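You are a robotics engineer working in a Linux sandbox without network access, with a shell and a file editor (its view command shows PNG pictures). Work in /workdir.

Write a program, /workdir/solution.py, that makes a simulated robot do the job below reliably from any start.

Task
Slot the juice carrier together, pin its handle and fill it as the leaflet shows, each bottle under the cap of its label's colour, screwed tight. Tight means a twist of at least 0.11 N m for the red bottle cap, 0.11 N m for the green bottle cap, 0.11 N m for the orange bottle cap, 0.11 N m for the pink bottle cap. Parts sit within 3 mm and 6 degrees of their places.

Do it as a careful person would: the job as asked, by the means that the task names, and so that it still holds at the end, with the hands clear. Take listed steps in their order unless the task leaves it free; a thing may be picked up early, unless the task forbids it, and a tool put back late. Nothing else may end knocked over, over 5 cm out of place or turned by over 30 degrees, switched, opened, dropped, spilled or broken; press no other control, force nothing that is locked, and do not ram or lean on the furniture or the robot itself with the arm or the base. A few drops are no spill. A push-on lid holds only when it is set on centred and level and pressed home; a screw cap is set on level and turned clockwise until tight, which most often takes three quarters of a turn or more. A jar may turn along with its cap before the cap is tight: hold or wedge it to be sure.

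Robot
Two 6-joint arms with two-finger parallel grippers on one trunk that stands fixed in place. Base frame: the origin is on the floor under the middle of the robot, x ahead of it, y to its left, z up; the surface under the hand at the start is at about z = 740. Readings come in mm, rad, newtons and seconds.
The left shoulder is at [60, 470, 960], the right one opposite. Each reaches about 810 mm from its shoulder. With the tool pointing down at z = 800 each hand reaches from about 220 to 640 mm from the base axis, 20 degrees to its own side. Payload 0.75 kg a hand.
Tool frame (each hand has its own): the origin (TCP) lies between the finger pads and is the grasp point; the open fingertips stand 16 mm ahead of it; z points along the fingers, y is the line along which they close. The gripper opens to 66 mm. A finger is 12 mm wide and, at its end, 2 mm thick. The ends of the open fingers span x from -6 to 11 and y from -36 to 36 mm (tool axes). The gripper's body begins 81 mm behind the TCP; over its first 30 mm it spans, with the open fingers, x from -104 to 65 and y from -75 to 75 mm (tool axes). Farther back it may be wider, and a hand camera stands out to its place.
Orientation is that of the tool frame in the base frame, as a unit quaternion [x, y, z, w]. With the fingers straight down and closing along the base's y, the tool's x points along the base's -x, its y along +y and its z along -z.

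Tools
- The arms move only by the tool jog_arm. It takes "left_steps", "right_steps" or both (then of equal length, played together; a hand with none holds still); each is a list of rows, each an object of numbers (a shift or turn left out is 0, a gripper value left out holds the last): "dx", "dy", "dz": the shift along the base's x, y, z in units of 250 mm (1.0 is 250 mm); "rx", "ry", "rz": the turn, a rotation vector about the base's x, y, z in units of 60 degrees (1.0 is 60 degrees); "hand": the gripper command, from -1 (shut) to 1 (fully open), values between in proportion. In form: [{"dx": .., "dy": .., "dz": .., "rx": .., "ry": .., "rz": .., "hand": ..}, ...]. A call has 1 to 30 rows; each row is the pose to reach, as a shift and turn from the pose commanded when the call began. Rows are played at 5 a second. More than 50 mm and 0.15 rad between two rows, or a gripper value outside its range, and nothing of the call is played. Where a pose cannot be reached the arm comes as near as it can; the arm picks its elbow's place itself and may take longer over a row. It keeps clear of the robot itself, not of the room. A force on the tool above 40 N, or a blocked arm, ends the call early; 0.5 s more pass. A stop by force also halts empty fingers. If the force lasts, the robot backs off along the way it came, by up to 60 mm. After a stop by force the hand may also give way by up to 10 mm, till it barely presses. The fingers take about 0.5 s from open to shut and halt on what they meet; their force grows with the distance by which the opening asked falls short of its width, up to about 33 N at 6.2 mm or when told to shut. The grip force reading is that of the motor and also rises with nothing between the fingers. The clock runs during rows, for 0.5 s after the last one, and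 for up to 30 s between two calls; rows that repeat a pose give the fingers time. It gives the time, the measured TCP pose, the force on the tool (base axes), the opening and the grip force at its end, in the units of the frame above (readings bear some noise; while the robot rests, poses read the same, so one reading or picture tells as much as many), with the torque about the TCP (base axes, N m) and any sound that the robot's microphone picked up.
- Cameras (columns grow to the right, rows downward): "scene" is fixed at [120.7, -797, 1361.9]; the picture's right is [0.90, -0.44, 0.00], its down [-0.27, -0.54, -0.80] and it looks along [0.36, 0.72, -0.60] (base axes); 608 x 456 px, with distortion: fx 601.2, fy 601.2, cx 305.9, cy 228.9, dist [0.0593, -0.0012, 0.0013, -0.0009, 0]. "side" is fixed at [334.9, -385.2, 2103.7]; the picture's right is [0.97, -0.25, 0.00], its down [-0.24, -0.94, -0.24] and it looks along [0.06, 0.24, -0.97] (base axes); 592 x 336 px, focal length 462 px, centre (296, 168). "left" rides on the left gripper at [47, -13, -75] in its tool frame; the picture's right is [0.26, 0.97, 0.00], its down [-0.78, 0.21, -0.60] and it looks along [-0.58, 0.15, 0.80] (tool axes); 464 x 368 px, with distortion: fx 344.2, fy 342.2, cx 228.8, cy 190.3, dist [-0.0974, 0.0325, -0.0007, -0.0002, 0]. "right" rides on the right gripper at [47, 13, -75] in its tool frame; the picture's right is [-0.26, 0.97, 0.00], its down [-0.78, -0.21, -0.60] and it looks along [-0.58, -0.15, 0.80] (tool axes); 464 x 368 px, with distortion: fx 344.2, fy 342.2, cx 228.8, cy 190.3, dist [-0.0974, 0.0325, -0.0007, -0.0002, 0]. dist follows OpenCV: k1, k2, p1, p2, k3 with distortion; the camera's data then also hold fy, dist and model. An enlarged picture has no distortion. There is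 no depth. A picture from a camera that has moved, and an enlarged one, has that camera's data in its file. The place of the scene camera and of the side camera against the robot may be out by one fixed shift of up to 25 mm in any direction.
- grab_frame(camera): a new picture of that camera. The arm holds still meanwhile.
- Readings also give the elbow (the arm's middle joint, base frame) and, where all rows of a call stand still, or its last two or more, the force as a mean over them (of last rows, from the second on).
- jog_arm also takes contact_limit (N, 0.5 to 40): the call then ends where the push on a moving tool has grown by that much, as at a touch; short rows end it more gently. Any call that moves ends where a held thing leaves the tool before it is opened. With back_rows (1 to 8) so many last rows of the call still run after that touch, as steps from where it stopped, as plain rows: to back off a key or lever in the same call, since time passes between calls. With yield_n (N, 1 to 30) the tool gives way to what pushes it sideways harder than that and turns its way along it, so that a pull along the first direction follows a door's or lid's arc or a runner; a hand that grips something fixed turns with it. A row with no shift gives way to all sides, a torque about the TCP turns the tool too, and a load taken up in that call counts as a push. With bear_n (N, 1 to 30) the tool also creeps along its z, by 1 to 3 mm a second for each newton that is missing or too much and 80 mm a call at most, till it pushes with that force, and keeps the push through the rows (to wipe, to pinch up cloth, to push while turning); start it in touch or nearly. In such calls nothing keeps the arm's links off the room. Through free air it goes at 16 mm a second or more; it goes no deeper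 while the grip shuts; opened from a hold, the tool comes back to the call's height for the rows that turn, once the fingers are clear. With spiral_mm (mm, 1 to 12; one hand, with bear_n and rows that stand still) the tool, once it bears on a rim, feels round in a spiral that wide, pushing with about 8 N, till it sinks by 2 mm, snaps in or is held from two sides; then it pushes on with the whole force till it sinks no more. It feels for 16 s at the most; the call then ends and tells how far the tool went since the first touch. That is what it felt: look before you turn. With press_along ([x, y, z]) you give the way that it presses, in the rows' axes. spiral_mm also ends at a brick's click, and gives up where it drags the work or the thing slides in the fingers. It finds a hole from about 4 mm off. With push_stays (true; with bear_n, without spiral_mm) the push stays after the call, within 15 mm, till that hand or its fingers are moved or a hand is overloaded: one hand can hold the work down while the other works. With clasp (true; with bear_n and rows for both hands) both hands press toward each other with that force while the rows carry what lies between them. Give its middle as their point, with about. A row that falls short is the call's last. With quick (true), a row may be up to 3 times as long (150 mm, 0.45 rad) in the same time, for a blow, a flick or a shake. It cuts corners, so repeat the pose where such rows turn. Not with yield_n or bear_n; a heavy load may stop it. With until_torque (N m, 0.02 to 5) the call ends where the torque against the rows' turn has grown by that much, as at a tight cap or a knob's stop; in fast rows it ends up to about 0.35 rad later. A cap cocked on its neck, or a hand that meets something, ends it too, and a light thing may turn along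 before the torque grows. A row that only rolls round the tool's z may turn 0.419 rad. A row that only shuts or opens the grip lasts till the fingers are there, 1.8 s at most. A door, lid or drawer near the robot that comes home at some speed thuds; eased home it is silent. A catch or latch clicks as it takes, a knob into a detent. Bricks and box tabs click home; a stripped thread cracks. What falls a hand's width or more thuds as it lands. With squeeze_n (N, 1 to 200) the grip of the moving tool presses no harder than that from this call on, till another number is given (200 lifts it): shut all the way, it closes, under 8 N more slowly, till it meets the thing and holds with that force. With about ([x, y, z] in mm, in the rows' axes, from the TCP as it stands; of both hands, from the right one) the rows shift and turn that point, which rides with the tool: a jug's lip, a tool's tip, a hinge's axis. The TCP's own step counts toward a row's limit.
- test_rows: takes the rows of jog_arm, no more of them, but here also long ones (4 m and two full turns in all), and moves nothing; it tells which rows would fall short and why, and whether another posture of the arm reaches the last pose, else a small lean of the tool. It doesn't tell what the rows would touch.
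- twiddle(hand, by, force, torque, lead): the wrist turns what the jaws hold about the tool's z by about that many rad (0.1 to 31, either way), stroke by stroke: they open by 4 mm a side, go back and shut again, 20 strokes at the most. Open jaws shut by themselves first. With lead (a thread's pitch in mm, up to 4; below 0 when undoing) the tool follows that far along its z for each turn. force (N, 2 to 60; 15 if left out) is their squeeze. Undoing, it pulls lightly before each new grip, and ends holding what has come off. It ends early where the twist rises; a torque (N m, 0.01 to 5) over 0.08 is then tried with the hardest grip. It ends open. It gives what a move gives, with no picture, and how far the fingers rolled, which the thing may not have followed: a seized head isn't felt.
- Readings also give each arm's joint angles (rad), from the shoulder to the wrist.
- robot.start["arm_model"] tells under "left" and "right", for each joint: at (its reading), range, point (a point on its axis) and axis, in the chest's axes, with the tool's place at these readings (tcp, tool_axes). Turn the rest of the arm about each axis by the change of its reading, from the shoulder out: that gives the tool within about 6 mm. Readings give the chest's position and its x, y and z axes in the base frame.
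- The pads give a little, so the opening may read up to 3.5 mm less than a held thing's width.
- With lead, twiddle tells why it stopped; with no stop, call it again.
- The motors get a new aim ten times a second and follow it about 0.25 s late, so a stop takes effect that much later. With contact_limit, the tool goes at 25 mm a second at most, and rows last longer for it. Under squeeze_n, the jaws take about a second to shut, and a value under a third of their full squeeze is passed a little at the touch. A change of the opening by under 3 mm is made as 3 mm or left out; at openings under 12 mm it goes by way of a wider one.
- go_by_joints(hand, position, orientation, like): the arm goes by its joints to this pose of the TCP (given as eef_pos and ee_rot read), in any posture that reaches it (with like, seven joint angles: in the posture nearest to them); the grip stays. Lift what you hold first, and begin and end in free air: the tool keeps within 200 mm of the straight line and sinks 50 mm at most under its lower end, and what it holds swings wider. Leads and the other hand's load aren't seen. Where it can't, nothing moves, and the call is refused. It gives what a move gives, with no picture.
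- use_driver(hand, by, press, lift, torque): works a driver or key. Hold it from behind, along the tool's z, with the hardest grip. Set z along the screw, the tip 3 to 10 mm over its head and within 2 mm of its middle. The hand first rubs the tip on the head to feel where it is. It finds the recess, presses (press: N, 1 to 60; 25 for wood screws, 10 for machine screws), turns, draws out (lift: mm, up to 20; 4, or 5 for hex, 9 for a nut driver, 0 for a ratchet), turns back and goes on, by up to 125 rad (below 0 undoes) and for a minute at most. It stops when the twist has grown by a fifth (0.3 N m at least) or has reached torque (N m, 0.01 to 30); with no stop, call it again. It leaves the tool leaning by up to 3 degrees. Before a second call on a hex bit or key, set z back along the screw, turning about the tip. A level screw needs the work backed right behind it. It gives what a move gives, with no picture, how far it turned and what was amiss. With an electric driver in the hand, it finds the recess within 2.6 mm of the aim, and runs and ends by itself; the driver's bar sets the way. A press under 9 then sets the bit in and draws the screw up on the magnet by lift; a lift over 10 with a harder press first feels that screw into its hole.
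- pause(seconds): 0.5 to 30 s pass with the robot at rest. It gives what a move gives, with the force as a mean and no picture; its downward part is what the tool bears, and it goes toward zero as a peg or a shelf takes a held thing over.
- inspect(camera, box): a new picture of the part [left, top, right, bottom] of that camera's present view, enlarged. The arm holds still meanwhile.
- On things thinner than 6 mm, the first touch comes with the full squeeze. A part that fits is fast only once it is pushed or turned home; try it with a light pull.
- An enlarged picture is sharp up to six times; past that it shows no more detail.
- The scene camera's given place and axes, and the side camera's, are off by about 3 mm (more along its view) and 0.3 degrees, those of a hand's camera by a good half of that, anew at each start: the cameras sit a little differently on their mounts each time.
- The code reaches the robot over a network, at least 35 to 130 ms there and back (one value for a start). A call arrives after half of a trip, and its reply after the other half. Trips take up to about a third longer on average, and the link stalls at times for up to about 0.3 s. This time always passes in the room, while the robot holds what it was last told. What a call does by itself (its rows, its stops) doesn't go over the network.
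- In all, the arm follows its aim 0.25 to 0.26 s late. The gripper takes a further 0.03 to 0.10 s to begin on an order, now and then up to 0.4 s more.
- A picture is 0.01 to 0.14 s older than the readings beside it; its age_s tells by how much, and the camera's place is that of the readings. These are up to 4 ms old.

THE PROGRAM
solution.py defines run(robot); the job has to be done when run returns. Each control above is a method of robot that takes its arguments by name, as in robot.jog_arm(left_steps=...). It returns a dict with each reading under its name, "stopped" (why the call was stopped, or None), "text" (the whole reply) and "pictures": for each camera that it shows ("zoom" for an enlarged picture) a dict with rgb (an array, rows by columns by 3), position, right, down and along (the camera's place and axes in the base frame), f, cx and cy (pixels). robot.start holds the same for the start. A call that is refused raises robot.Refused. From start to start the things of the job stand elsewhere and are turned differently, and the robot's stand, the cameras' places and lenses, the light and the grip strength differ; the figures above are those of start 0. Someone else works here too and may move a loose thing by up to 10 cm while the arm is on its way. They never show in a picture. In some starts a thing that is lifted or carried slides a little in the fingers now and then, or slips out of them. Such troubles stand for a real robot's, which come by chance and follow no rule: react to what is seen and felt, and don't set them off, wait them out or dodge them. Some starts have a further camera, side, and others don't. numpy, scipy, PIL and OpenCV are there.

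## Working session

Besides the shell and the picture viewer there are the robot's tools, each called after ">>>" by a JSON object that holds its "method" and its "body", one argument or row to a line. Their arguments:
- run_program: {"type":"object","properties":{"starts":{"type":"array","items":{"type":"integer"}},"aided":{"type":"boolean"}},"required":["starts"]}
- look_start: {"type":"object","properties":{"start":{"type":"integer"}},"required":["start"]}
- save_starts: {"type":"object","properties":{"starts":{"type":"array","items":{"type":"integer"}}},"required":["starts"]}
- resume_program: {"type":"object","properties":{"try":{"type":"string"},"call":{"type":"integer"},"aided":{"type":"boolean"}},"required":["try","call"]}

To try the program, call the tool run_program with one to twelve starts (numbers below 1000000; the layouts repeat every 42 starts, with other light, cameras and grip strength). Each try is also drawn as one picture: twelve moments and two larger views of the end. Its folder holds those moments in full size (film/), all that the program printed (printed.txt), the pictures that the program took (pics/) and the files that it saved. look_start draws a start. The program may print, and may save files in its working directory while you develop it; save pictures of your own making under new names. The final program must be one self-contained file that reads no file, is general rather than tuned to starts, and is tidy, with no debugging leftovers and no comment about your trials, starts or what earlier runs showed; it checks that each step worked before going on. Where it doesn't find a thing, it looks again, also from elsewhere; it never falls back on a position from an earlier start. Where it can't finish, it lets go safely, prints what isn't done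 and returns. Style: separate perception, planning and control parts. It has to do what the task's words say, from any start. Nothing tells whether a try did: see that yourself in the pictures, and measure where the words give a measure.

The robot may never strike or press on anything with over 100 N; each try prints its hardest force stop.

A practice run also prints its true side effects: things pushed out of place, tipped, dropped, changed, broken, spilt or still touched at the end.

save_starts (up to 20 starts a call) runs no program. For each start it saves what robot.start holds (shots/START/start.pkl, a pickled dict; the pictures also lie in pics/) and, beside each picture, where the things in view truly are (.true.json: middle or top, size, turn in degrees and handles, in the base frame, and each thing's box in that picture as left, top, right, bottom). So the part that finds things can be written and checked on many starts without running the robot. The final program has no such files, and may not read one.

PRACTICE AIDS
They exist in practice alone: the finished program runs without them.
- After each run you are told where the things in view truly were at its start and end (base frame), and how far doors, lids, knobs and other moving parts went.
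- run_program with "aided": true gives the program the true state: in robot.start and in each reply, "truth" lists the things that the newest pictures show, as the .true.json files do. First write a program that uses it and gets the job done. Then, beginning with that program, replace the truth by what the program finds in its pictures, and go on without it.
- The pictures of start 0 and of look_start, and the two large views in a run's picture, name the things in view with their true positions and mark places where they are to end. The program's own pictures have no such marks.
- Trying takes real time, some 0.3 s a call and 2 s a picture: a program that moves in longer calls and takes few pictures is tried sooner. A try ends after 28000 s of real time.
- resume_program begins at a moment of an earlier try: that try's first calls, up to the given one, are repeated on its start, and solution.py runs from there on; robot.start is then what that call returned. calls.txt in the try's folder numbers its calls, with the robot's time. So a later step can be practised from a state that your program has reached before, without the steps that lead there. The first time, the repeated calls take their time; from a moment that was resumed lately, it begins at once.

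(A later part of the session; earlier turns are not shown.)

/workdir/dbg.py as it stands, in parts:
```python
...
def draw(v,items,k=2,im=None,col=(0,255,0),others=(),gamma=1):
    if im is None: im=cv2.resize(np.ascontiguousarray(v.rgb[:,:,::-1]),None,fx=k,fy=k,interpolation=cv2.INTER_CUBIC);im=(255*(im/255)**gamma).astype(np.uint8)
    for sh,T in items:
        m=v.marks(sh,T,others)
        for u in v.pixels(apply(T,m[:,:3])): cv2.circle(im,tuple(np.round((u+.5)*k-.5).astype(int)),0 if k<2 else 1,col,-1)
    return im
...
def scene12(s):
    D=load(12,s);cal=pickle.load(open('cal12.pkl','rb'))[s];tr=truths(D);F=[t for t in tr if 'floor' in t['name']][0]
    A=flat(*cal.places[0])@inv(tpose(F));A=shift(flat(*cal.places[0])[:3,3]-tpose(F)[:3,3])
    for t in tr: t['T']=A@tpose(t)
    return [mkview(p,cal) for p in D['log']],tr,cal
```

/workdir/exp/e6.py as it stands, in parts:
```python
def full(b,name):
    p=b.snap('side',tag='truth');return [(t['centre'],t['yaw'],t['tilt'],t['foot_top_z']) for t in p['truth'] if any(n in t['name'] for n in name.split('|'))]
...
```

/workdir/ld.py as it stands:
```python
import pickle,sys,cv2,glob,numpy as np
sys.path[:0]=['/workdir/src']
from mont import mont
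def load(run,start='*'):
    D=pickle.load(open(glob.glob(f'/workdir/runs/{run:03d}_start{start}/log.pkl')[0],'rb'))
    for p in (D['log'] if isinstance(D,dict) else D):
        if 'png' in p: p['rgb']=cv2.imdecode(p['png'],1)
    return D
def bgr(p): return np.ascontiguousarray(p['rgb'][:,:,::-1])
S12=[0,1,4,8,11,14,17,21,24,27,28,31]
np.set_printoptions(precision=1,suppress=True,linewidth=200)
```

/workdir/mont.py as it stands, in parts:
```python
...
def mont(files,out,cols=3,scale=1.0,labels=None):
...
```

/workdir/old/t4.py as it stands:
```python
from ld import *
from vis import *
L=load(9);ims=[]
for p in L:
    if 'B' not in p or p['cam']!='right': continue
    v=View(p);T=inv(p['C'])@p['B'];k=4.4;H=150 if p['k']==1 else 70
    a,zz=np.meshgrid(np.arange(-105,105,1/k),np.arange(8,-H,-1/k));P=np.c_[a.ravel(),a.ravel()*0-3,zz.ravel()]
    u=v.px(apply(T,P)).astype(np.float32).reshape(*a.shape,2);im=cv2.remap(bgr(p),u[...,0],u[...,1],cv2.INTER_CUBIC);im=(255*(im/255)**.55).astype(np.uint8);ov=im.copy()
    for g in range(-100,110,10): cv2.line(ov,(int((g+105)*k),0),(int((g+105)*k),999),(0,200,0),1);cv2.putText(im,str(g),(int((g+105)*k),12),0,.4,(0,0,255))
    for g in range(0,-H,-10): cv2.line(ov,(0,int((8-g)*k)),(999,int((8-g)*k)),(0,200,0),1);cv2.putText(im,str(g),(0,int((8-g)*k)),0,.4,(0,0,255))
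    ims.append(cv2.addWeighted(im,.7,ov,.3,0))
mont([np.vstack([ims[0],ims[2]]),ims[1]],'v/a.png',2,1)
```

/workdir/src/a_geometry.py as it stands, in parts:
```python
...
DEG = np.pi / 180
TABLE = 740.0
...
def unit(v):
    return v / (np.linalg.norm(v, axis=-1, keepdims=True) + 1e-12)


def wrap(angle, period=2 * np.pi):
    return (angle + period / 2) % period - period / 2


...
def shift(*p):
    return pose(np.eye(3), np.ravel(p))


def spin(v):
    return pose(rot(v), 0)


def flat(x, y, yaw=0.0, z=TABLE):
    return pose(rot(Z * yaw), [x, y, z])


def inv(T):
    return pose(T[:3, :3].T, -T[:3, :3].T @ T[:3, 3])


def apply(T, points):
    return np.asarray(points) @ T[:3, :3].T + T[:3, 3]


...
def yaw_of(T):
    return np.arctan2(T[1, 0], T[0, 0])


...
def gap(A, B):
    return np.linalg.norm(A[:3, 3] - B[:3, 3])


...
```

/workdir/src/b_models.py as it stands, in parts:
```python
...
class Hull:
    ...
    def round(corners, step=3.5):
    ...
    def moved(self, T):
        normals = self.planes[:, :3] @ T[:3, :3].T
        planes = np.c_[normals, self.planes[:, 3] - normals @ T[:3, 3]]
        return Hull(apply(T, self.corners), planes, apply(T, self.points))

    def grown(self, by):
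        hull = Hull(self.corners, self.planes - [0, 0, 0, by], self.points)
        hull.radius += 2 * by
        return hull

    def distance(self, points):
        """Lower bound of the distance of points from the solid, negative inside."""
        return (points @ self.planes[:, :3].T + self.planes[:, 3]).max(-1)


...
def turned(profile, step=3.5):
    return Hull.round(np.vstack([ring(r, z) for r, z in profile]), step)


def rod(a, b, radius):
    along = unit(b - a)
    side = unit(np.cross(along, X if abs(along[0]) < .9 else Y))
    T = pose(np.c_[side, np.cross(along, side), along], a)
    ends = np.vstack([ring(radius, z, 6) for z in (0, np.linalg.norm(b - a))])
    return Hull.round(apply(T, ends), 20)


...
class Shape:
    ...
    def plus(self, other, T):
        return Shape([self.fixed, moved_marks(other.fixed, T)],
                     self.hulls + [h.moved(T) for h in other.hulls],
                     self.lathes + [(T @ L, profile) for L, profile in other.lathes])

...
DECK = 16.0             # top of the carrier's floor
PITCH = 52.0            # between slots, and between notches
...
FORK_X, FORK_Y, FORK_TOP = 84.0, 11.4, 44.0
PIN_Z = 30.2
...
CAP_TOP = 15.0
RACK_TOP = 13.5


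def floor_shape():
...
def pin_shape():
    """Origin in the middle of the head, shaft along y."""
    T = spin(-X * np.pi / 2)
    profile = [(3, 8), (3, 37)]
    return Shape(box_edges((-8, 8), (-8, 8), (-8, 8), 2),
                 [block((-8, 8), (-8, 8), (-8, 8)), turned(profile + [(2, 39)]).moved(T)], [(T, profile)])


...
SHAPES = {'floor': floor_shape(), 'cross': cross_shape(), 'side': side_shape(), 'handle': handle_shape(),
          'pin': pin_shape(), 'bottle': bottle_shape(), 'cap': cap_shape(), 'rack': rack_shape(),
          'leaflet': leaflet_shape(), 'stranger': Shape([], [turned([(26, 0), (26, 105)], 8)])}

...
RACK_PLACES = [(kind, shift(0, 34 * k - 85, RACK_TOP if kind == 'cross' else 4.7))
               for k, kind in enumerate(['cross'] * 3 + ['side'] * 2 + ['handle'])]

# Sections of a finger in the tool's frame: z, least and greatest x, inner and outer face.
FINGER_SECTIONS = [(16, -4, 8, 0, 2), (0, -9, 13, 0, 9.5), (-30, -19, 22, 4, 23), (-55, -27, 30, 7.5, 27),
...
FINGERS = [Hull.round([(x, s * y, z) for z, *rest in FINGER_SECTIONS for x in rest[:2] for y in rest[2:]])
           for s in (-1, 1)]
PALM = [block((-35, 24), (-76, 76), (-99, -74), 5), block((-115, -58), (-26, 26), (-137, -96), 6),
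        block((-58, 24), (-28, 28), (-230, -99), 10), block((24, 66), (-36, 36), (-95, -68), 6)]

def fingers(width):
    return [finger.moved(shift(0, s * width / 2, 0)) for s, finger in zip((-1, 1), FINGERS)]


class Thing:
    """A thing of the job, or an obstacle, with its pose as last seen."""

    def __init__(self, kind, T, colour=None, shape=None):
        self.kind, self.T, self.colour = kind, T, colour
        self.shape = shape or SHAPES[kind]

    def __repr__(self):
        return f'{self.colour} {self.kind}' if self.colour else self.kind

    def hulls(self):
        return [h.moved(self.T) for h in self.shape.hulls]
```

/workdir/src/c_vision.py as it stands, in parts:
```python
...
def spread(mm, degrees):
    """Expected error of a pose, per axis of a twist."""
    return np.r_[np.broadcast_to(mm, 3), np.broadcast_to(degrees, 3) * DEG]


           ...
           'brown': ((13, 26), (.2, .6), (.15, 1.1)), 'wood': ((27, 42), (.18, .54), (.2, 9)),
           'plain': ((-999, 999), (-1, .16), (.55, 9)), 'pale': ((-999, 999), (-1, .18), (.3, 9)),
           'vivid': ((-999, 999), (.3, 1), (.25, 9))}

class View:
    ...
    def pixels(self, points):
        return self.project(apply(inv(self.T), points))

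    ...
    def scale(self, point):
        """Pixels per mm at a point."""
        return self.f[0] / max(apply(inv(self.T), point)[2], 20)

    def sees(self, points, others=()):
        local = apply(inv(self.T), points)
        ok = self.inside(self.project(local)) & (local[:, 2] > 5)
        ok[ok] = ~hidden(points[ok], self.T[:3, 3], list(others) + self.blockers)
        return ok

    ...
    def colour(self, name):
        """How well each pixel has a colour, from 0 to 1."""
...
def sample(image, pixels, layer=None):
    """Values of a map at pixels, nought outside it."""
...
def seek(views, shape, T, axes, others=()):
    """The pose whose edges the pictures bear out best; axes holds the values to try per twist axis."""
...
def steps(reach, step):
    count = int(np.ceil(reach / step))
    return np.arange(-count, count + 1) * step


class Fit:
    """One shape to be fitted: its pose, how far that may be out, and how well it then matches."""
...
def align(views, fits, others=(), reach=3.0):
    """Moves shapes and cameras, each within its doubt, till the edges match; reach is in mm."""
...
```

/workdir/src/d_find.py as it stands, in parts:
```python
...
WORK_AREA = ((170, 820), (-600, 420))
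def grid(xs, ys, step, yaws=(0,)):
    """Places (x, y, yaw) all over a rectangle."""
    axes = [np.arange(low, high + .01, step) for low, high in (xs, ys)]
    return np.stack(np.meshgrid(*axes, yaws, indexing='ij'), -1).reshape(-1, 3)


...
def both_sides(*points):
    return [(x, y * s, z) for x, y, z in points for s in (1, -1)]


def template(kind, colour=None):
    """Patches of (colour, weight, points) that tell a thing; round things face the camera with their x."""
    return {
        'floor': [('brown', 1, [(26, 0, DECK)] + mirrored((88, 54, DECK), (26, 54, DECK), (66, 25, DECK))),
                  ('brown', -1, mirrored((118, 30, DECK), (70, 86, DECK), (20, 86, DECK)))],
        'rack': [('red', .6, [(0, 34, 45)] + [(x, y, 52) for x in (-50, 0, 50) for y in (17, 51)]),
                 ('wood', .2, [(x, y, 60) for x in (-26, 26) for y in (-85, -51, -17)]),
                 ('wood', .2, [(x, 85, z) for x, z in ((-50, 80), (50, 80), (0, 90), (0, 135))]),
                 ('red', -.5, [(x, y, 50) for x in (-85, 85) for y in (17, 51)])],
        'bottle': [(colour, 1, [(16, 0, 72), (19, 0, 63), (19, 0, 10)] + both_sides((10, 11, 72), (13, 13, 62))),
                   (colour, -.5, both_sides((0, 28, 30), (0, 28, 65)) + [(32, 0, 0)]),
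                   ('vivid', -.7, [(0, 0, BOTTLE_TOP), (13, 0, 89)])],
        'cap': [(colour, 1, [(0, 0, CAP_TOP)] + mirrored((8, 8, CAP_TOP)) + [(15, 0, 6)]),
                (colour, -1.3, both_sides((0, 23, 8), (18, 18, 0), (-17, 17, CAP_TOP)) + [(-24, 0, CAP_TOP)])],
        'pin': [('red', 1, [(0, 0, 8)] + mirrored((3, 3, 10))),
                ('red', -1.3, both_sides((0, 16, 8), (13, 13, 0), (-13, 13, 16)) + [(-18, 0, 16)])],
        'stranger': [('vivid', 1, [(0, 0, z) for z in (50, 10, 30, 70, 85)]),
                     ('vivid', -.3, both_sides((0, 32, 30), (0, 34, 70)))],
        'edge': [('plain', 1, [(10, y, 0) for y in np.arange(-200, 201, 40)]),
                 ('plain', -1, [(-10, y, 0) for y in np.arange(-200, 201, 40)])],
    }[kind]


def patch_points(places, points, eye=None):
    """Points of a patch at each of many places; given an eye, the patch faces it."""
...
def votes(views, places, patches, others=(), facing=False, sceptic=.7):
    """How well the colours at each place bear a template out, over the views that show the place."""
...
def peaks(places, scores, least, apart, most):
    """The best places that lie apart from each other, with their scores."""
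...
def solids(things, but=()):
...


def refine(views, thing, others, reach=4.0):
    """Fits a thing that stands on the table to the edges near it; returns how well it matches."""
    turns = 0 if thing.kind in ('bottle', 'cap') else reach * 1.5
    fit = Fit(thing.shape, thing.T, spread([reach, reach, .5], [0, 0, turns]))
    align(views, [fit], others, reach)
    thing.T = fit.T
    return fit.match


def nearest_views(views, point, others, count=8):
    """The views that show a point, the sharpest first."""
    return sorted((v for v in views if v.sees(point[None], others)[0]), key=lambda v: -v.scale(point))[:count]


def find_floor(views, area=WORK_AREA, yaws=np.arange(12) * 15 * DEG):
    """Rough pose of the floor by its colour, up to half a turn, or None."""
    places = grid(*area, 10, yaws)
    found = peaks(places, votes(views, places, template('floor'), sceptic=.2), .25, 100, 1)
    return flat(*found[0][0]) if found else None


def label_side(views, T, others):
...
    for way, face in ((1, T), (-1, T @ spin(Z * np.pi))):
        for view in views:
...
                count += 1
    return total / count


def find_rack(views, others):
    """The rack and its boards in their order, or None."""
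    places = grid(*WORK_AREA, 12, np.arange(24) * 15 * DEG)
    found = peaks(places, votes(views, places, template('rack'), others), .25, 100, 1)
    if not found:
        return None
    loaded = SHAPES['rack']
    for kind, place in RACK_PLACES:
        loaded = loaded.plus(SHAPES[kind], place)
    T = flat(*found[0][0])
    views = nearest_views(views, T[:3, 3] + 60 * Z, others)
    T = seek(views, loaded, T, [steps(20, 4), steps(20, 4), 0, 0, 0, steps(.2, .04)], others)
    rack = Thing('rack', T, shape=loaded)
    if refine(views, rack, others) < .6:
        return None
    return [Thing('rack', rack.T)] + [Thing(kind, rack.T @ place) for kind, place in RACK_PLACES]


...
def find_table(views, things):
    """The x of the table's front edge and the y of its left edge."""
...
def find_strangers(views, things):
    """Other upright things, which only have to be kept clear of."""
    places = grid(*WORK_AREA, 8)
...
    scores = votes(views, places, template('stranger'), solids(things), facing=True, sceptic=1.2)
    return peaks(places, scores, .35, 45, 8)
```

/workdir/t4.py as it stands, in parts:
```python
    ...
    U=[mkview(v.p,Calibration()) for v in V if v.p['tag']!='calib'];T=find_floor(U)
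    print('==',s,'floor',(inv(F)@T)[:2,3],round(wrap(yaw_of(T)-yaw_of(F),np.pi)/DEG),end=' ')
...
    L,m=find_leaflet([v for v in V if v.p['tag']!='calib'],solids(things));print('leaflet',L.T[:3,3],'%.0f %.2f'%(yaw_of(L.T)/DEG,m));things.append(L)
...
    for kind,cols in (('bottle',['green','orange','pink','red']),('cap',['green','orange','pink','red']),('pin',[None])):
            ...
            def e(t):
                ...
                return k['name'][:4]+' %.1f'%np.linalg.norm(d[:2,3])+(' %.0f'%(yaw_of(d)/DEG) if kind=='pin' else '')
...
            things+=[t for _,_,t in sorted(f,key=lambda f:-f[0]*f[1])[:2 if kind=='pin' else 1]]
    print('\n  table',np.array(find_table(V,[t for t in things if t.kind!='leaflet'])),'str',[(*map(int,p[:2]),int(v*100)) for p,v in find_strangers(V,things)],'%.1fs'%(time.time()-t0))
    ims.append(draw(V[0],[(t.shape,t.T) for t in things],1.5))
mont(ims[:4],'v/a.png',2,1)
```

```bash
cd /workdir && python3 - <<'E'
s=open('src/d_find.py').read()
a=s.index('def label_side');b=s.index('def find_rack')
s=s[:a]+'''def label_side(views, T, others):
    """Positive where the floor's white label is on its -y face, negative where it is on the other."""
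    total, count = 0.0, 2.0
    middle = [(x, -68.3, z) for x in np.arange(-36, 37, 6) for z in (6, 9)]
    ends = [(x * s, -68.3, z) for x in (55, 65, 75, 85) for s in (-1, 1) for z in (6, 9)]
    for way, face in ((1, T), (-1, T @ spin(Z * np.pi))):
        for view in views:
            centre = apply(face, middle).mean(0)
            height = -face[:3, 1] @ unit(view.T[:3, 3] - centre) * view.scale(centre) * DECK
            patches = [p[view.sees(p, others)] for p in (apply(face, middle), apply(face, ends))]
            if height > 4 and min(map(len, patches)) > 7:
                label, wood = (sample(view.colour('pale'), view.pixels(p)).mean() for p in patches)
                total += way * (label - wood - .25)
                count += 1
    return total / count


'''+s[b:]
s=s.replace("""        'label': [('plain', 1, [(x, -68.3, z) for x in np.arange(-36, 37, 6) for z in (5, 10)])],\n""","").replace("        print(score.max())\n","")
s=s.replace('''    scores = votes(views, places, template('stranger'), solids(things), facing=True, sceptic=1.2)
    return peaks(places, scores, .35, 45, 8)''','''    points = np.c_[places[:, :2], np.full(len(places), TABLE + 12)]
    places = places[np.min([hull.distance(points) for hull in solids(things)], 0) > 30]
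    scores = votes(views, places, template('stranger'), solids(things), facing=True, sceptic=1.2)
    return peaks(places, scores, .35, 45, 8)''')
open('src/d_find.py','w').write(s)
s=open('src/c_vision.py').read()
s=s.replace("""'vivid': ((-999, 999), (.3, 1), (.25, 9))}""","""'pale': ((-999, 999), (-1, .18), (.3, 9)),
           'vivid': ((-999, 999), (.3, 1), (.25, 9))}""")
open('src/c_vision.py','w').write(s)
s=open('t4.py').read()
s=s.replace("if len(sys.argv)>1: print('label',label_side(V,F,solids(things)))","print('label %.2f'%label_side(V,F,solids(things)),end=' ')").replace("print('  ',kind,c,' | '.join('%.2f %.2f %s'%(a,b,e(t)) for a,b,t in f))","print(kind[0],'|'.join('%.0f,%.0f'%(a*100,b*100)+(' '+e(t)[4:] if i<1+(kind=='pin') else '') for i,(a,b,t) in enumerate(f[:2+(kind=='pin')])),end='; ')").replace("[(p[:2].tolist(),round(float(v),2)) for p,v in find_strangers(V,things)]","[(*map(int,p[:2]),int(v*100)) for p,v in find_strangers(V,things)]").replace("print('table',find_table(V,[t for t in things if t.kind!='leaflet'])","print('\\n  table',np.array(find_table(V,[t for t in things if t.kind!='leaflet']))")
s=s.replace("'%.1fs'%(time.time()-t0))\n    things=","end=' ')\n    things=").replace("'%.1fs'%(time.time()-t0))\n    L,m","end=' ')\n    L,m").replace("yaw_of(L.T)/DEG,m,'%.1fs'%(time.time()-t0))","'%.0f %.2f'%(yaw_of(L.T)/DEG,m))").replace("wrap(yaw_of(T)-yaw_of(F),np.pi)/DEG","round(wrap(yaw_of(T)-yaw_of(F),np.pi)/DEG)")
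open('t4.py','w').write(s)
E
python3 t4.py
```

```text
== 0 floor [ 7.  -5.8] -4 rack [ 0.5  1.3 -0.1] leaflet [643.9 -13.5 740.1] 6 0.85
label -0.01 b 93,85  1.2|42,69; b 83,87  2.1|29,38; b 91,92  0.8|28,34; b 80,90  1.2|49,48; c 86,98  1.3|36,69; c 69,95  1.5|26,54; c 86,98  80.6; c 87,94  0.5|63,69; p 89,85  2.9 -0|64,88  4.3 3|48,39; 
  table [203.7 271.6] str [(466, -488, 85), (378, -472, 78), (370, -560, 78), (482, -560, 74), (466, -440, 41), (378, -424, 37), (394, -600, 36)] 11.6s
== 1 floor [  2.2 -17.1] 5 rack [0.4 0.1 0.1] leaflet [698.5  98.7 741.6] -2 0.92
label 0.21 b 95,74  3.1|34,50; b 83,85  1.3|24,54; b 58,78  1.8; b 71,89  1.5|43,48; c 75,98  0.6|42,70; c 78,94  0.7|25,40; c 96,98  171.6; c 88,93  0.8|53,63; p 85,92  2.5 1|85,92  2.1 1|50,60; 
  table [251.5 418. ] str [(418, -344, 83), (530, -344, 78), (522, -400, 74), (426, -400, 72), (418, -296, 44), (570, -496, 44), (570, -600, 42), (522, -464, 40)] 9.9s
== 4 floor [ 14.6 -17. ] 7 rack [ 0.9  0.5 -0.1] leaflet [672.2 153.  741. ] -2 0.89
label 0.15 b 76,95  0.4|45,63; b 72,82  0.7; b 96,88  0.7|25,40; b 80,87  0.5|48,54; c 84,97  1.8|53,84; c 76,97  1.1; c 76,90  146.8|26,55; c 81,98  1.9|59,74; p 83,89  2.8 2|82,89  0.5 -0|40,59; 
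  table [256. 472.] str [(538, -288, 82), (530, -368, 80), (426, -368, 76), (418, -288, 75), (554, -432, 48), (546, -544, 40), (506, -592, 36), (570, -496, 36)] 10.6s
== 8 floor [  4.5 -18.1] -4 rack [ 0.7  0.4 -0.7] leaflet [673.5  27.1 740.4] 2 0.88
label 0.14 b 93,92  0.7|47,45; b 90,88  1.9|30,56; b 87,94  1.0|35,59; b 91,91  1.8|43,63; c 94,97  0.8|48,75; c 72,98  0.9|24,39; c 97,100  186.6|22,48; c 89,97  0.8|62,54; p 96,92  1.2 1|95,87  1.8 1|51,63; 
  table [261.4 318.2] str [(522, -432, 84), (442, -424, 84), (530, -520, 80), (434, -504, 79), (578, -584, 49), (426, -576, 47), (554, -464, 41)] 10.7s
== 11 floor [-11.2  -0.7] 2 rack [ 1.7  1.  -0.5] leaflet [583.4 152.9 741.3] -6 0.90
label 0.15 b 88,88  1.8|45,58; b 88,90  0.9|33,48; b 91,92  1.4|36,36; b 79,92  1.8|46,55; c 95,97  1.5|48,70; c 83,98  1.9|23,33; c 96,95  137.5|22,36; c 92,96  1.8|60,67; p 93,87  1.3 -0|84,71  2.2 -1|47,52; 
  table [174.4 419.7] str [(418, -320, 83), (330, -400, 81), (322, -344, 80), (418, -416, 77), (482, -480, 51), (466, -544, 48), (426, -368, 44), (442, -456, 42)] 9.8s
== 14 floor [12.6 13.1] -3 rack [ 1.  -1.1 -0.4] leaflet [ 760.4 -113.   740.5] 5 0.90
label 0.16 b 86,89  1.2|34,63; b 72,88  0.9|21,37; b 82,91  1.3; b 89,92  1.2|56,63; c 84,97  2.0|43,77; c 73,91  1.3; c 93,98  210.5|21,55; c 87,94  1.8|60,43; p 95,83  0.9 -1|90,94  2.7 -0|56,75; 
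  table [309.8 324.3] str [(570, -416, 78), (578, -512, 77), (474, -432, 69), (474, -504, 68), (610, -568, 51), (610, -448, 46), (650, -600, 43)] 10.1s
== 17 floor [-8.   8.9] 3 rack [-0.5  0.3 -0.2] leaflet [689.7  65.  740.4] 5 0.66
label -0.16 b 93,92  1.2|42,52; b 75,93  0.4; b 93,91  0.3|24,44; b 75,94  0.8|47,60; c 89,99  1.4|29,37; c 86,98  0.8; c 94,100  206.0; c 94,98  1.7|69,67; p 96,92  0.5 1|82,84  2.2 -173|46,56; 
  table [258.1 218.7] str [(522, -536, 89), (426, -520, 86), (530, -600, 78), (418, -600, 75), (746, -264, 68), (730, -216, 57), (522, -488, 40)] 9.9s
== 21 floor [ -1.5 -21.9] 3 rack [ 0.3  0.1 -0.6] leaflet [661.1 -45.2 740.8] -4 0.88
label 0.05 b 94,86  0.4|60,71; b 86,83  1.0; b 89,83  0.5; b 78,88  0.7|62,56; c 81,83  1.0|50,60; c 86,95  1.6; c 94,97  210.6|21,54; c 90,95  1.2|65,71; p 96,89  3.1 0|96,84  1.4 1|42,60; 
  table [205.9 270.8] str [(466, -488, 85), (378, -488, 81), (370, -544, 77), (482, -552, 74), (490, -600, 59), (386, -592, 59), (378, -440, 42), (450, -440, 40)] 10.3s
== 24 floor [-20.9  16.7] -3 rack [-0.1 -0.8 -0.2] leaflet [587.3  -1.5 740.1] -1 0.90
label 0.12 b 91,91  2.6|41,73; b 74,89  1.6|23,39; b 93,94  1.0|42,57; b 86,91  2.3|38,60; c 80,99  2.0|42,75; c 68,93  1.2|21,57; c 93,98  133.6|31,57; c 88,94  1.8|65,83; p 88,87  4.3 -1|86,86  1.4 1|42,71; 
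  table [169.9 321.9] str [(418, -416, 83), (314, -512, 79), (418, -496, 76), (314, -432, 73), (466, -576, 45), (418, -544, 44)] 10.7s
== 27 floor [-0.1  9.5] 5 rack [ 0.7  0.3 -0.2] leaflet [635.3 101.9 741. ] -7 0.91
label 0.08 b 87,84  0.4|46,59; b 83,86  2.4|31,47; b 92,89  1.1|30,30; b 72,88  3.9|48,55; c 91,97  0.4|47,88; c 67,97  0.7|34,58; c 91,99  154.8; c 94,97  1.2|56,70; p 94,91  1.8 0|93,89  1.2 1|57,71; 
  table [205.7 474. ] str [(466, -288, 84), (362, -352, 80), (370, -288, 78), (474, -368, 77), (522, -432, 57), (514, -512, 47), (410, -536, 44), (546, -472, 39)] 10.4s
== 28 floor [ 5.8 -4.4] 6 Traceback (most recent call last):
  File "/workdir/t4.py", line 9, in <module>
    things=[Thing('floor',F)];R=find_rack(V,solids(things));things+=R;b=[t for t in tr if 'handle' in t['name']][0];print('rack',(inv(b['T'])@R[-1].T)[:3,3],end=' ')
                                                            ^^^^^^^^^
TypeError: 'NoneType' object is not iterable
```

```bash
cd /workdir && cat > t2.py <<'E'
from dbg import *
from d_find import *
ims=[];lab=[]
for s in (0,17,21):
    V,tr,cal=scene12(s);T=flat(*cal.places[0])
    for way,face in((1,T),(-1,T@spin(Z*np.pi))):
        P=apply(face,np.stack(np.broadcast_arrays(np.arange(-105,105,.5)[None],-68.,np.arange(26,-10,-.5)[:,None]),-1));c=P.mean((0,1));n=0
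        for v in V:
            h=-face[:3,1]@unit(v.T[:3,3]-c)*v.scale(c)*16
            if h>4 and v.sees(c[None])[0] and n<6: n+=1;ims.append(cv2.remap(v.rgb,v.pixels(P).astype(np.float32),None,cv2.INTER_LINEAR)[...,::-1]);lab.append(f'{s} {way} {v.camera} {h:.0f}')
mont(ims,'v/a.png',4,1,lab)
V,tr,cal=scene12(28);places=grid(*WORK_AREA,12,np.arange(24)*15*DEG);print(peaks(places,votes(V,places,template('rack')),.1,30,4),[t['centre'] for t in tr if 'board' in t['name']])
E
python3 t2.py
```

```text
[(array([434. , 300. ,   1.6]), np.float64(0.52360926322111)), (array([362. , 300. ,   4.7]), np.float64(0.5124671056739286)), (array([362. , 264. ,   4.7]), np.float64(0.44051547528831825)), (array([410., 276.,   1.]), np.float64(0.4033954901115917))] [[284.0, 298.0, 775.0], [318.0, 296.0, 775.0], [352.0, 295.0, 775.0], [386.0, 293.0, 770.0], [420.0, 292.0, 770.0], [454.0, 290.0, 814.0]]
```

View /workdir/v/a.png

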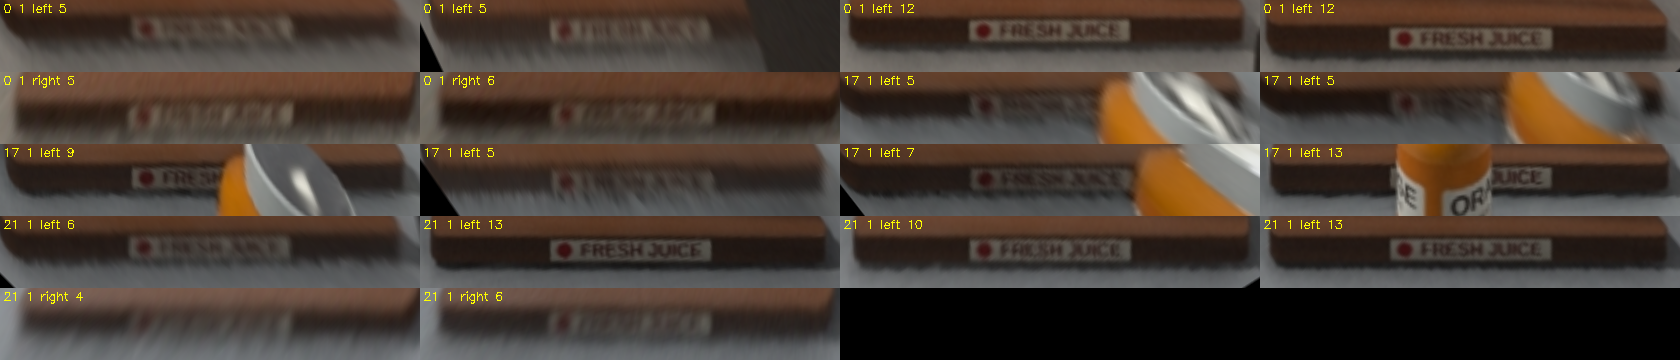

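```bash
cd /workdir && python3 - <<'E'
s=open('src/d_find.py').read()
s=s[:s.index('def refine(')]+'''def refine(views, thing, others, reach=4.0):
    """Fits a thing that stands on the table to the edges near it; returns how well it matches."""
    turns = 0 if thing.kind in ROUND else reach * 1.5
    fit = Fit(thing.shape, thing.T, spread([reach, reach, .5], [0, 0, turns]))
    align(views, [fit], others, reach)
    thing.T = fit.T
    return fit.match


def best_fitting(views, candidates, others, least):
    """Refines each candidate and gives the one that matches best, or None."""
    matches = [refine(views, thing, others) for thing in candidates]
    return candidates[np.argmax(matches)] if matches and max(matches) > least else None


def nearest_views(views, point, others, count=8):
    """The views that show a point, the sharpest first."""
    return sorted((v for v in views if v.sees(point[None], others)[0]), key=lambda v: -v.scale(point))[:count]


def find_floor(views, area=WORK_AREA, yaws=np.arange(12) * 15 * DEG):
    """Rough pose of the floor by its colour, up to half a turn, or None."""
    places = grid(*area, 10, yaws)
    found = peaks(places, votes(views, places, template('floor'), sceptic=.2), .25, 100, 1)
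    return flat(*found[0][0]) if found else None


def label_side(views, T, others):
    """Positive where the floor's bright label is on its -y face, negative where it is on the other."""
    total, count = 0.0, 1.0
    middle = [(x, -68.3, z) for x in np.arange(-24, 37, 4) for z in (5.5, 8, 10.5)]
    ends = [(x * s, -68.3, z) for x in (52, 62, 72, 82) for s in (-1, 1) for z in (5.5, 8, 10.5)]
    for way, face in ((1, T), (-1, T @ spin(Z * np.pi))):
        for view in views:
            centre = apply(face, middle).mean(0)
            height = -face[:3, 1] @ unit(view.T[:3, 3] - centre) * view.scale(centre) * DECK
            patches = [p[view.sees(p, others)] for p in (apply(face, middle), apply(face, ends))]
            if height > 4 and min(map(len, patches)) > 10:
                label, wood = (np.median(sample(view.image[..., 1], view.pixels(p))) for p in patches)
                weight = min(height / 10, 1)
                total, count = total + weight * way * np.clip((label - wood) / .2 - 1, -1, 1), count + weight
    return total / count


def find_rack(views, others):
    """The rack and its boards in their order, or None."""
    loaded = SHAPES['rack']
    for kind, place in RACK_PLACES:
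        loaded = loaded.plus(SHAPES[kind], place)
    places = grid(*WORK_AREA, 12, np.arange(24) * 15 * DEG)
    candidates = []
    for place, _ in peaks(places, votes(views, places, template('rack'), others), .25, 40, 3):
        views = nearest_views(views, np.r_[place[:2], TABLE + 60], others)
        T = seek(views, loaded, flat(*place), [steps(20, 4), steps(20, 4), 0, 0, 0, steps(.2, .04)], others)
        candidates.append(Thing('rack', T, shape=loaded))
    rack = best_fitting(views, candidates, others, .7)
    return rack and [Thing('rack', rack.T)] + [Thing(kind, rack.T @ place) for kind, place in RACK_PLACES]


def find_leaflet(views, others):
    shape, candidates = SHAPES['leaflet'], []
    for y in (-200, -60, 80, 220):
        T = seek(views, shape, flat(690, y), [steps(150, 10), steps(80, 10), 0, 0, 0, steps(.15, .05)], others)
        T = seek(views, shape, T, [steps(12, 3), steps(12, 3), 0, 0, 0, steps(.04, .02)], others)
        candidates.append(Thing('leaflet', T))
    return best_fitting(views, candidates, others, .6)


def find_table(views, things):
    """The x of the table's front edge and the y of its left edge; where unseen, as far as things stand."""
    corners = np.vstack([apply(thing.T, thing.shape.corners) for thing in things if thing.kind != 'leaflet'])
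    (front, _, _), (_, left, _), (x, y, _) = corners.min(0), corners.max(0), np.median(corners, 0)
    edges, others = [], solids(things)
    for axis, places in enumerate([grid((front - 200, front), (y, y), 4),
                                   grid((x, x), (left, left + 200), 4, [-np.pi / 2])]):
        bands = [patch_points(places, [(u, v, 0) for v in np.arange(-200, 201, 40)]) for u in (10, -10)]
        total, count = 0, 1.0
        for view in views:
            seen = np.all([view.sees(band.reshape(-1, 3), others).reshape(band.shape[:2]) for band in bands], 0)
            inner, outer = (sample(view.colour('plain'), view.pixels(band)) for band in bands)
            total, count = total + (seen * (inner - outer)).sum(1), count + seen.sum(1)
        score = np.convolve(total / count, np.ones(5) / 5, 'same')
        edges.append(places[score.argmax(), axis] if score.max() > .25 else (front, left)[axis])
    return edges


def find_pin(views, place, others):
    """The pin whose head lies at a place, turned the way that its shaft shows."""
    places = np.c_[np.tile(place[:2], (72, 1)), np.arange(72) * 5 * DEG]
    shaft = votes(views, places, template('shaft'), others)
    candidates = []
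    for yaw in places[shaft.argmax(), 2] + np.arange(4) * np.pi / 2:
        T = flat(*place[:2], yaw, TABLE + 8)
        T = seek(views, SHAPES['pin'], T, [steps(4.5, 1.5), steps(4.5, 1.5), 0, 0, 0, steps(.3, .05)], others)
        candidates.append(Thing('pin', T))
    return best_fitting(views, candidates, others, 0)


def find_loose(views, kind, colour, others, area=WORK_AREA):
    """The likeliest bottle, cap or pin that stands on the table within an area, and how sure it is."""
    places = grid(*area, 4)
    best = None, 0.0
    for place, score in peaks(places, votes(views, places, template(kind, colour), others, True), .25, 25, 3):
        near = nearest_views(views, np.r_[place[:2], TABLE + (70 if kind == 'bottle' else 12)], others, 6)
        thing = find_pin(near, place, others) if kind == 'pin' else Thing(kind, flat(*place), colour)
        sure = score * refine(near, thing, others) if thing and near else 0
        if sure > best[1]:
            best = thing, sure
    return best


def find_strangers(views, things):
    """Other upright things, which only have to be kept clear of."""
    places, others = grid(*WORK_AREA, 6), solids(things)
    points = np.c_[places[:, :2], np.full(len(places), TABLE + 12)]
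    places = places[np.min([hull.distance(points) for hull in others], 0) > 30]
    scores = votes(views, places, template('stranger'), others, facing=True, sceptic=1.2)
    return [Thing('stranger', flat(*place)) for place, _ in peaks(places, scores, .62, 55, 8)]
'''
a=s.index("        'edge': [");b=s.index("    }[kind]")
s=s[:a]+s[b:]
s=s.replace("""        'stranger': [(""","""        'shaft': [('wood', 1, [(0, y, 8) for y in (24, 16, 20, 28, 32, 35)]),
                  ('wood', -1, [(x, y, 8) for x in (-8, 8) for y in (20, 30)])],
        'stranger': [(""")
open('src/d_find.py','w').write(s)
s=open('src/c_vision.py').read()
s=s.replace("""'pale': ((-999, 999), (-1, .18), (.3, 9)),
           'vivid'""","'vivid'")
open('src/c_vision.py','w').write(s)
s=open('src/b_models.py').read()
s=s.replace("RACK_TOP = 13.5\n","RACK_TOP = 13.5\nROUND = ('bottle', 'cap')\n")
open('src/b_models.py','w').write(s)
E
cat > t4.py <<'E'
from dbg import *
from d_find import *
import time
ims=[]
for s in (map(int,sys.argv[1:]) if sys.argv[1:] else S12):
    V,tr,cal=scene12(s);t0=time.time();F=flat(*cal.places[0])
    things=[Thing('floor',F)];R=find_rack(V,solids(things));things+=R;b=[t for t in tr if 'handle' in t['name']][0];print(s,'rack %.1f'%gap(b['T'],R[-1].T),end=' ')
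    L=find_leaflet([v for v in V if v.p['tag']!='calib'],solids(things));print('leaf',L.T[:2,3],'%.2f'%refine(V,L,solids(things)),end=' ');things.append(L)
    for kind,cols in (('bottle',['green','orange','pink','red']),('cap',['green','orange','pink','red']),('pin',[None]*2)):
        for c in cols:
            t,m=find_loose(V,kind,c,solids(things))
            k=min([o for o in tr if kind in o['name'].split()[-1]],key=lambda o:gap(o['T'],t.T));d=inv(k['T']@shift(0,-15.5*(kind=='pin'),0))@t.T
            print('%.0f:%.0f'%(m*100,np.linalg.norm(d[:2,3]))+('/%.0f'%(yaw_of(d)/DEG) if kind=='pin' else ''),end=' ');things.append(t)
    print('label %.2f'%label_side(V,F,solids(things)),'table',np.array(find_table(V,things)),end=' ');things+=find_strangers(V,things);print(len(things)-19,'%.0fs'%(time.time()-t0))
    im=draw(V[0],[(t.shape,t.T) for t in things],1)
    for t in things[19:]:
        for u in V[0].pixels(t.hulls()[0].points): cv2.circle(im,tuple(u.astype(int)),0,(255,0,255))
    ims.append(im)
    pickle.dump(dict(things=[(t.kind,t.T,t.colour) for t in things],table=find_table(V,[t for t in things if t.kind!='stranger']),errors=cal.errors),open(f'old/world{s}.pkl','wb'))
mont([ims[i] for i in(0,2,6,7,8,10)],'v/a.png',3,1)
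E
python3 t4.py
```

```text
0 rack 1.2 leaf [644.1 -13.5] 0.87 80:1 72:2 84:1 72:1 85:1 65:1 85:81 82:1 76:3/-0 61:2/0 label 0.73 table [203.7 271. ] 4 16s
1 rack 0.5 leaf [698.5  98.7] 0.89 71:3 70:1 46:1 63:1 73:1 73:1 94:172 82:1 79:2/1 79:2/1 label 0.78 table [251.1 418. ] 4 14s
4 rack 1.0 leaf [672.2 153. ] 0.90 72:0 59:1 85:1 70:0 81:2 74:1 68:147 79:2 74:2/3 73:0/-0 label 0.83 table [256. 472.] 4 16s
8 rack 1.4 leaf [671.6  26.4] 0.91 86:1 79:2 82:1 82:2 91:1 70:1 97:187 87:1 90:1/1 84:2/1 label 0.90 table [264.9 318.1] 4 15s
11 rack 2.1 leaf [583.4 152.9] 0.91 78:2 80:1 84:1 73:2 92:2 81:2 91:137 88:2 80:1/-0 64:0/-2 label 0.77 table [175.  419.7] 4 16s
14 rack 1.5 leaf [ 760.4 -113. ] 0.92 76:1 64:1 75:1 82:1 82:2 66:1 92:210 82:2 85:3/-0 79:1/-1 label 0.90 table [309.8 324.3] 4 16s
17 rack 0.7 leaf [ 707.1 -142.8] 0.89 86:1 70:0 84:0 70:1 88:1 84:1 94:206 92:2 88:1/1 78:2/0 label 0.79 table [258.1 219. ] 4 15s
21 rack 0.7 leaf [661.1 -45.2] 0.85 82:1 71:1 74:1 68:1 67:1 81:2 92:211 85:1 86:3/0 80:1/1 label 0.79 table [205.9 270.6] 4 16s
24 rack 1.1 leaf [587.3  -1.5] 0.89 83:3 67:2 88:1 79:2 79:2 63:1 91:134 83:2 77:4/-1 74:1/1 label 0.86 table [170. 322.] 4 15s
27 rack 0.7 leaf [635.3 101.9] 0.91 73:0 72:2 81:1 63:4 89:0 65:1 90:155 91:1 86:2/0 83:1/1 label 0.75 table [205.7 474. ] 4 15s
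28 rack 0.9 leaf [600.7 147.6] 0.95 76:3 71:1 86:2 72:2 86:1 76:1 72:180 88:1 87:2/-1 82:5/1 label 0.80 table [171.8 425.2] 4 16s
31 rack 1.5 leaf [712.3  -1.4] 0.92 79:4 67:1 86:1 69:1 78:0 61:1 93:118 76:1 85:1/0 74:3/-2 label 0.86 table [264.2 273.9] 4 15s
```

View /workdir/v/a.png

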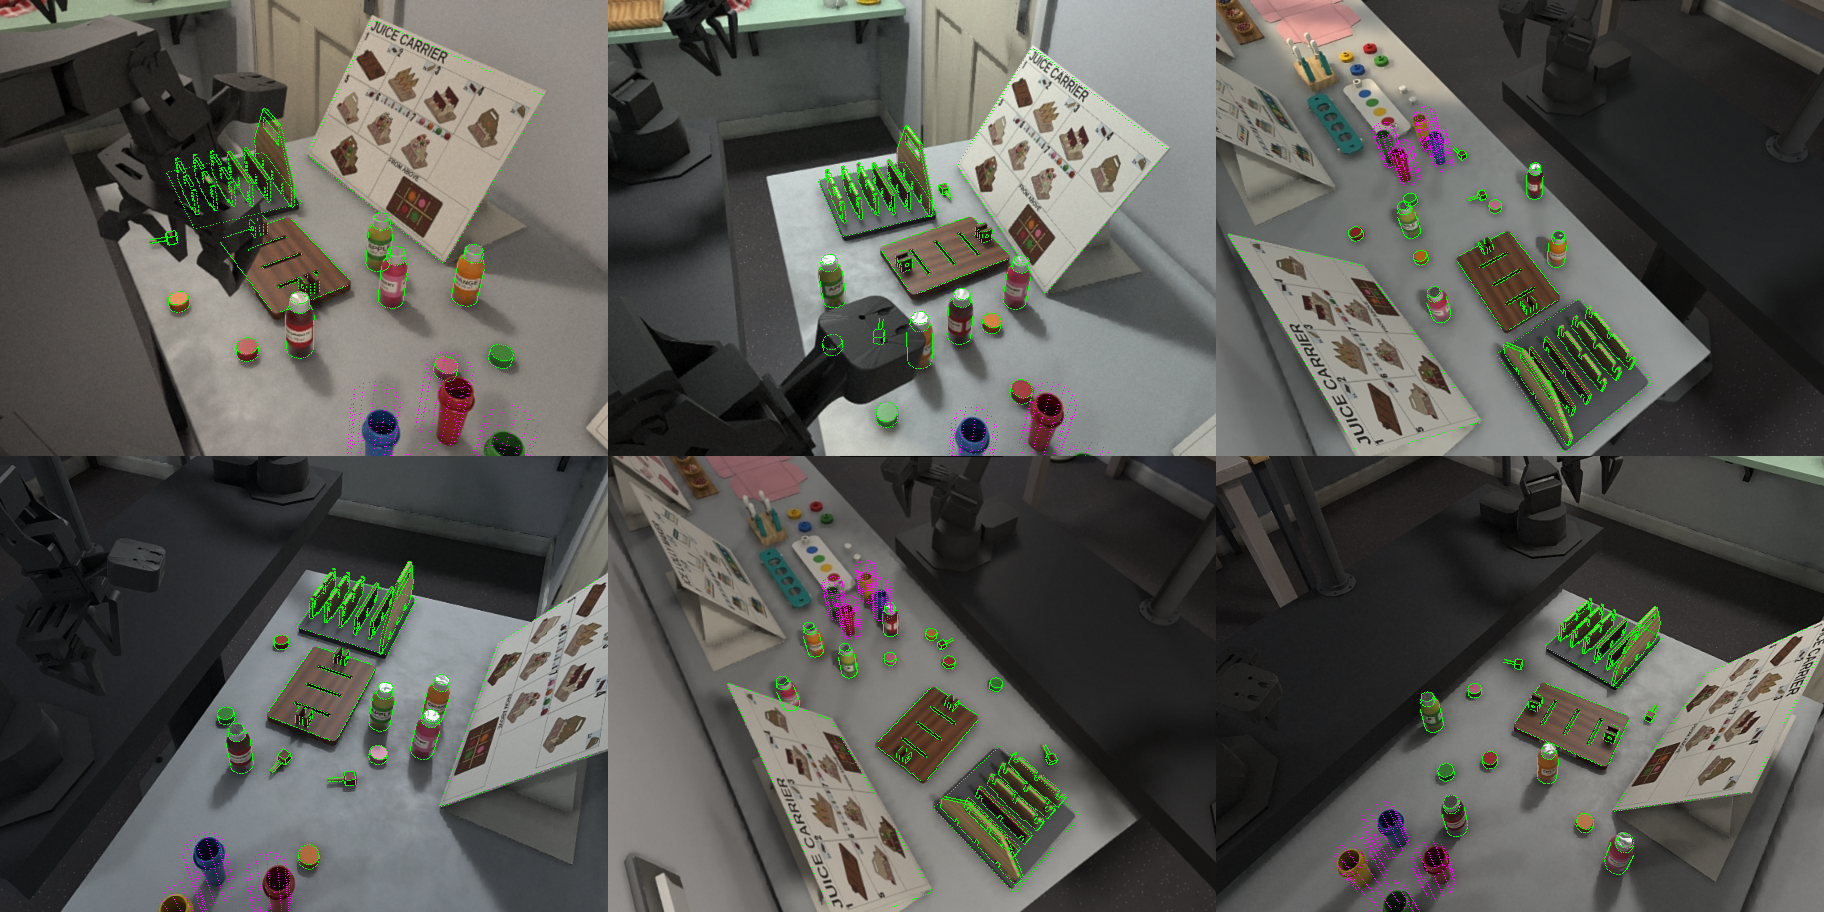

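```bash
cd /workdir && python3 - <<'E'
s=open('src/b_models.py').read()
s=s.replace('''    """Origin in the middle of the head, shaft along y."""
    T = spin(-X * np.pi / 2)''','''    """Origin in the middle of the head, shaft along x."""
    T = spin(Y * np.pi / 2)''').replace("turned([(26, 0), (26, 105)], 8)","turned([(25, 0), (25, 90)], 8)")
s=s.replace('''def fingers(width):
    return [finger.moved(shift(0, s * width / 2, 0)) for s, finger in zip((-1, 1), FINGERS)]
''','''def fingers(width):
    return [finger.moved(shift(0, s * width / 2, 0)) for s, finger in zip((-1, 1), FINGERS)]


def gripper(width):
    return fingers(width) + [hull.grown(3) for hull in PALM]


def arm_solids(chain, q, width):
    (shoulder, _, elbow, wrist, *_), _, T = chain.links(q)
    links = [rod(shoulder - 130 * Z, shoulder + 30 * Z, 85), rod(shoulder, elbow, 55), rod(elbow, wrist, 42)]
    return links + [hull.moved(T) for hull in fingers(width) + PALM]
''')
s=s.replace("""        self.shape = shape or SHAPES[kind]
""","""        self.shape = shape or SHAPES[kind]
        self.loose = kind in ('bottle', 'cap', 'pin')
""")
s=s.replace('''# Sections of a finger''','''# Where the parts belong, in the frame of the floor, whose label is on its -y face.
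CROSS_PLACES = [flat(x, 0, np.pi / 2, DECK) for x in (-PITCH, 0, PITCH)]
SIDE_PLACES = [flat(0, y, 0, DECK) for y in (-PITCH, PITCH)]
HANDLE_PLACE = flat(0, 0, 0, DECK)
PIN_PLACES = [flat(x, -FORK_Y - 8, np.pi / 2, PIN_Z) for x in (-FORK_X, FORK_X)]
CELLS = {colour: flat(x * PITCH / 2, y * PITCH / 2, -y * np.pi / 2, DECK)
         for colour, x, y in (('orange', -1, 1), ('pink', 1, 1), ('red', -1, -1), ('green', 1, -1))}

# Sections of a finger''')
open('src/b_models.py','w').write(s)
s=open('src/d_find.py').read()
s=s.replace("[(0, y, 8) for y in (24, 16, 20, 28, 32, 35)]","[(x, 0, 8) for x in (24, 16, 20, 28, 32, 35)]").replace("[(x, y, 8) for x in (-8, 8) for y in (20, 30)]","both_sides((20, 8, 8), (30, 8, 8))")
open('src/d_find.py','w').write(s)
E
grep -n "notches\|PITCH" src/b_models.py | head; python3 - <<'E'
import cv2,glob
print(glob.glob('/workdir/v/*'),glob.glob('/workdir/pics/*')[:5])
E
```

```text
128:PITCH = 52.0            # between slots, and between notches
144:        for x in (-PITCH, 0, PITCH):
176:def notches(z, way):
177:    """Outline of the three notches in the edge at height z, cut upward (1) or downward (-1)."""
179:    return [(way * (centre + x), z + way * depth) for centre in (-PITCH, 0, PITCH) for x, depth in cut]
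188:    outline += notches(WALL, -1) + [(-61, WALL), (-63, WALL - 4)]
193:    return board_shape([[(-63, 0)] + notches(0, 1) + [(63, 0), (63, WALL), (-63, WALL)]],
200:    return board_shape([notches(0, 1) + top, window], [top])
247:CROSS_PLACES = [flat(x, 0, np.pi / 2, DECK) for x in (-PITCH, 0, PITCH)]
248:SIDE_PLACES = [flat(0, y, 0, DECK) for y in (-PITCH, PITCH)]
['/workdir/v/a.png', '/workdir/v/b.png'] []
```

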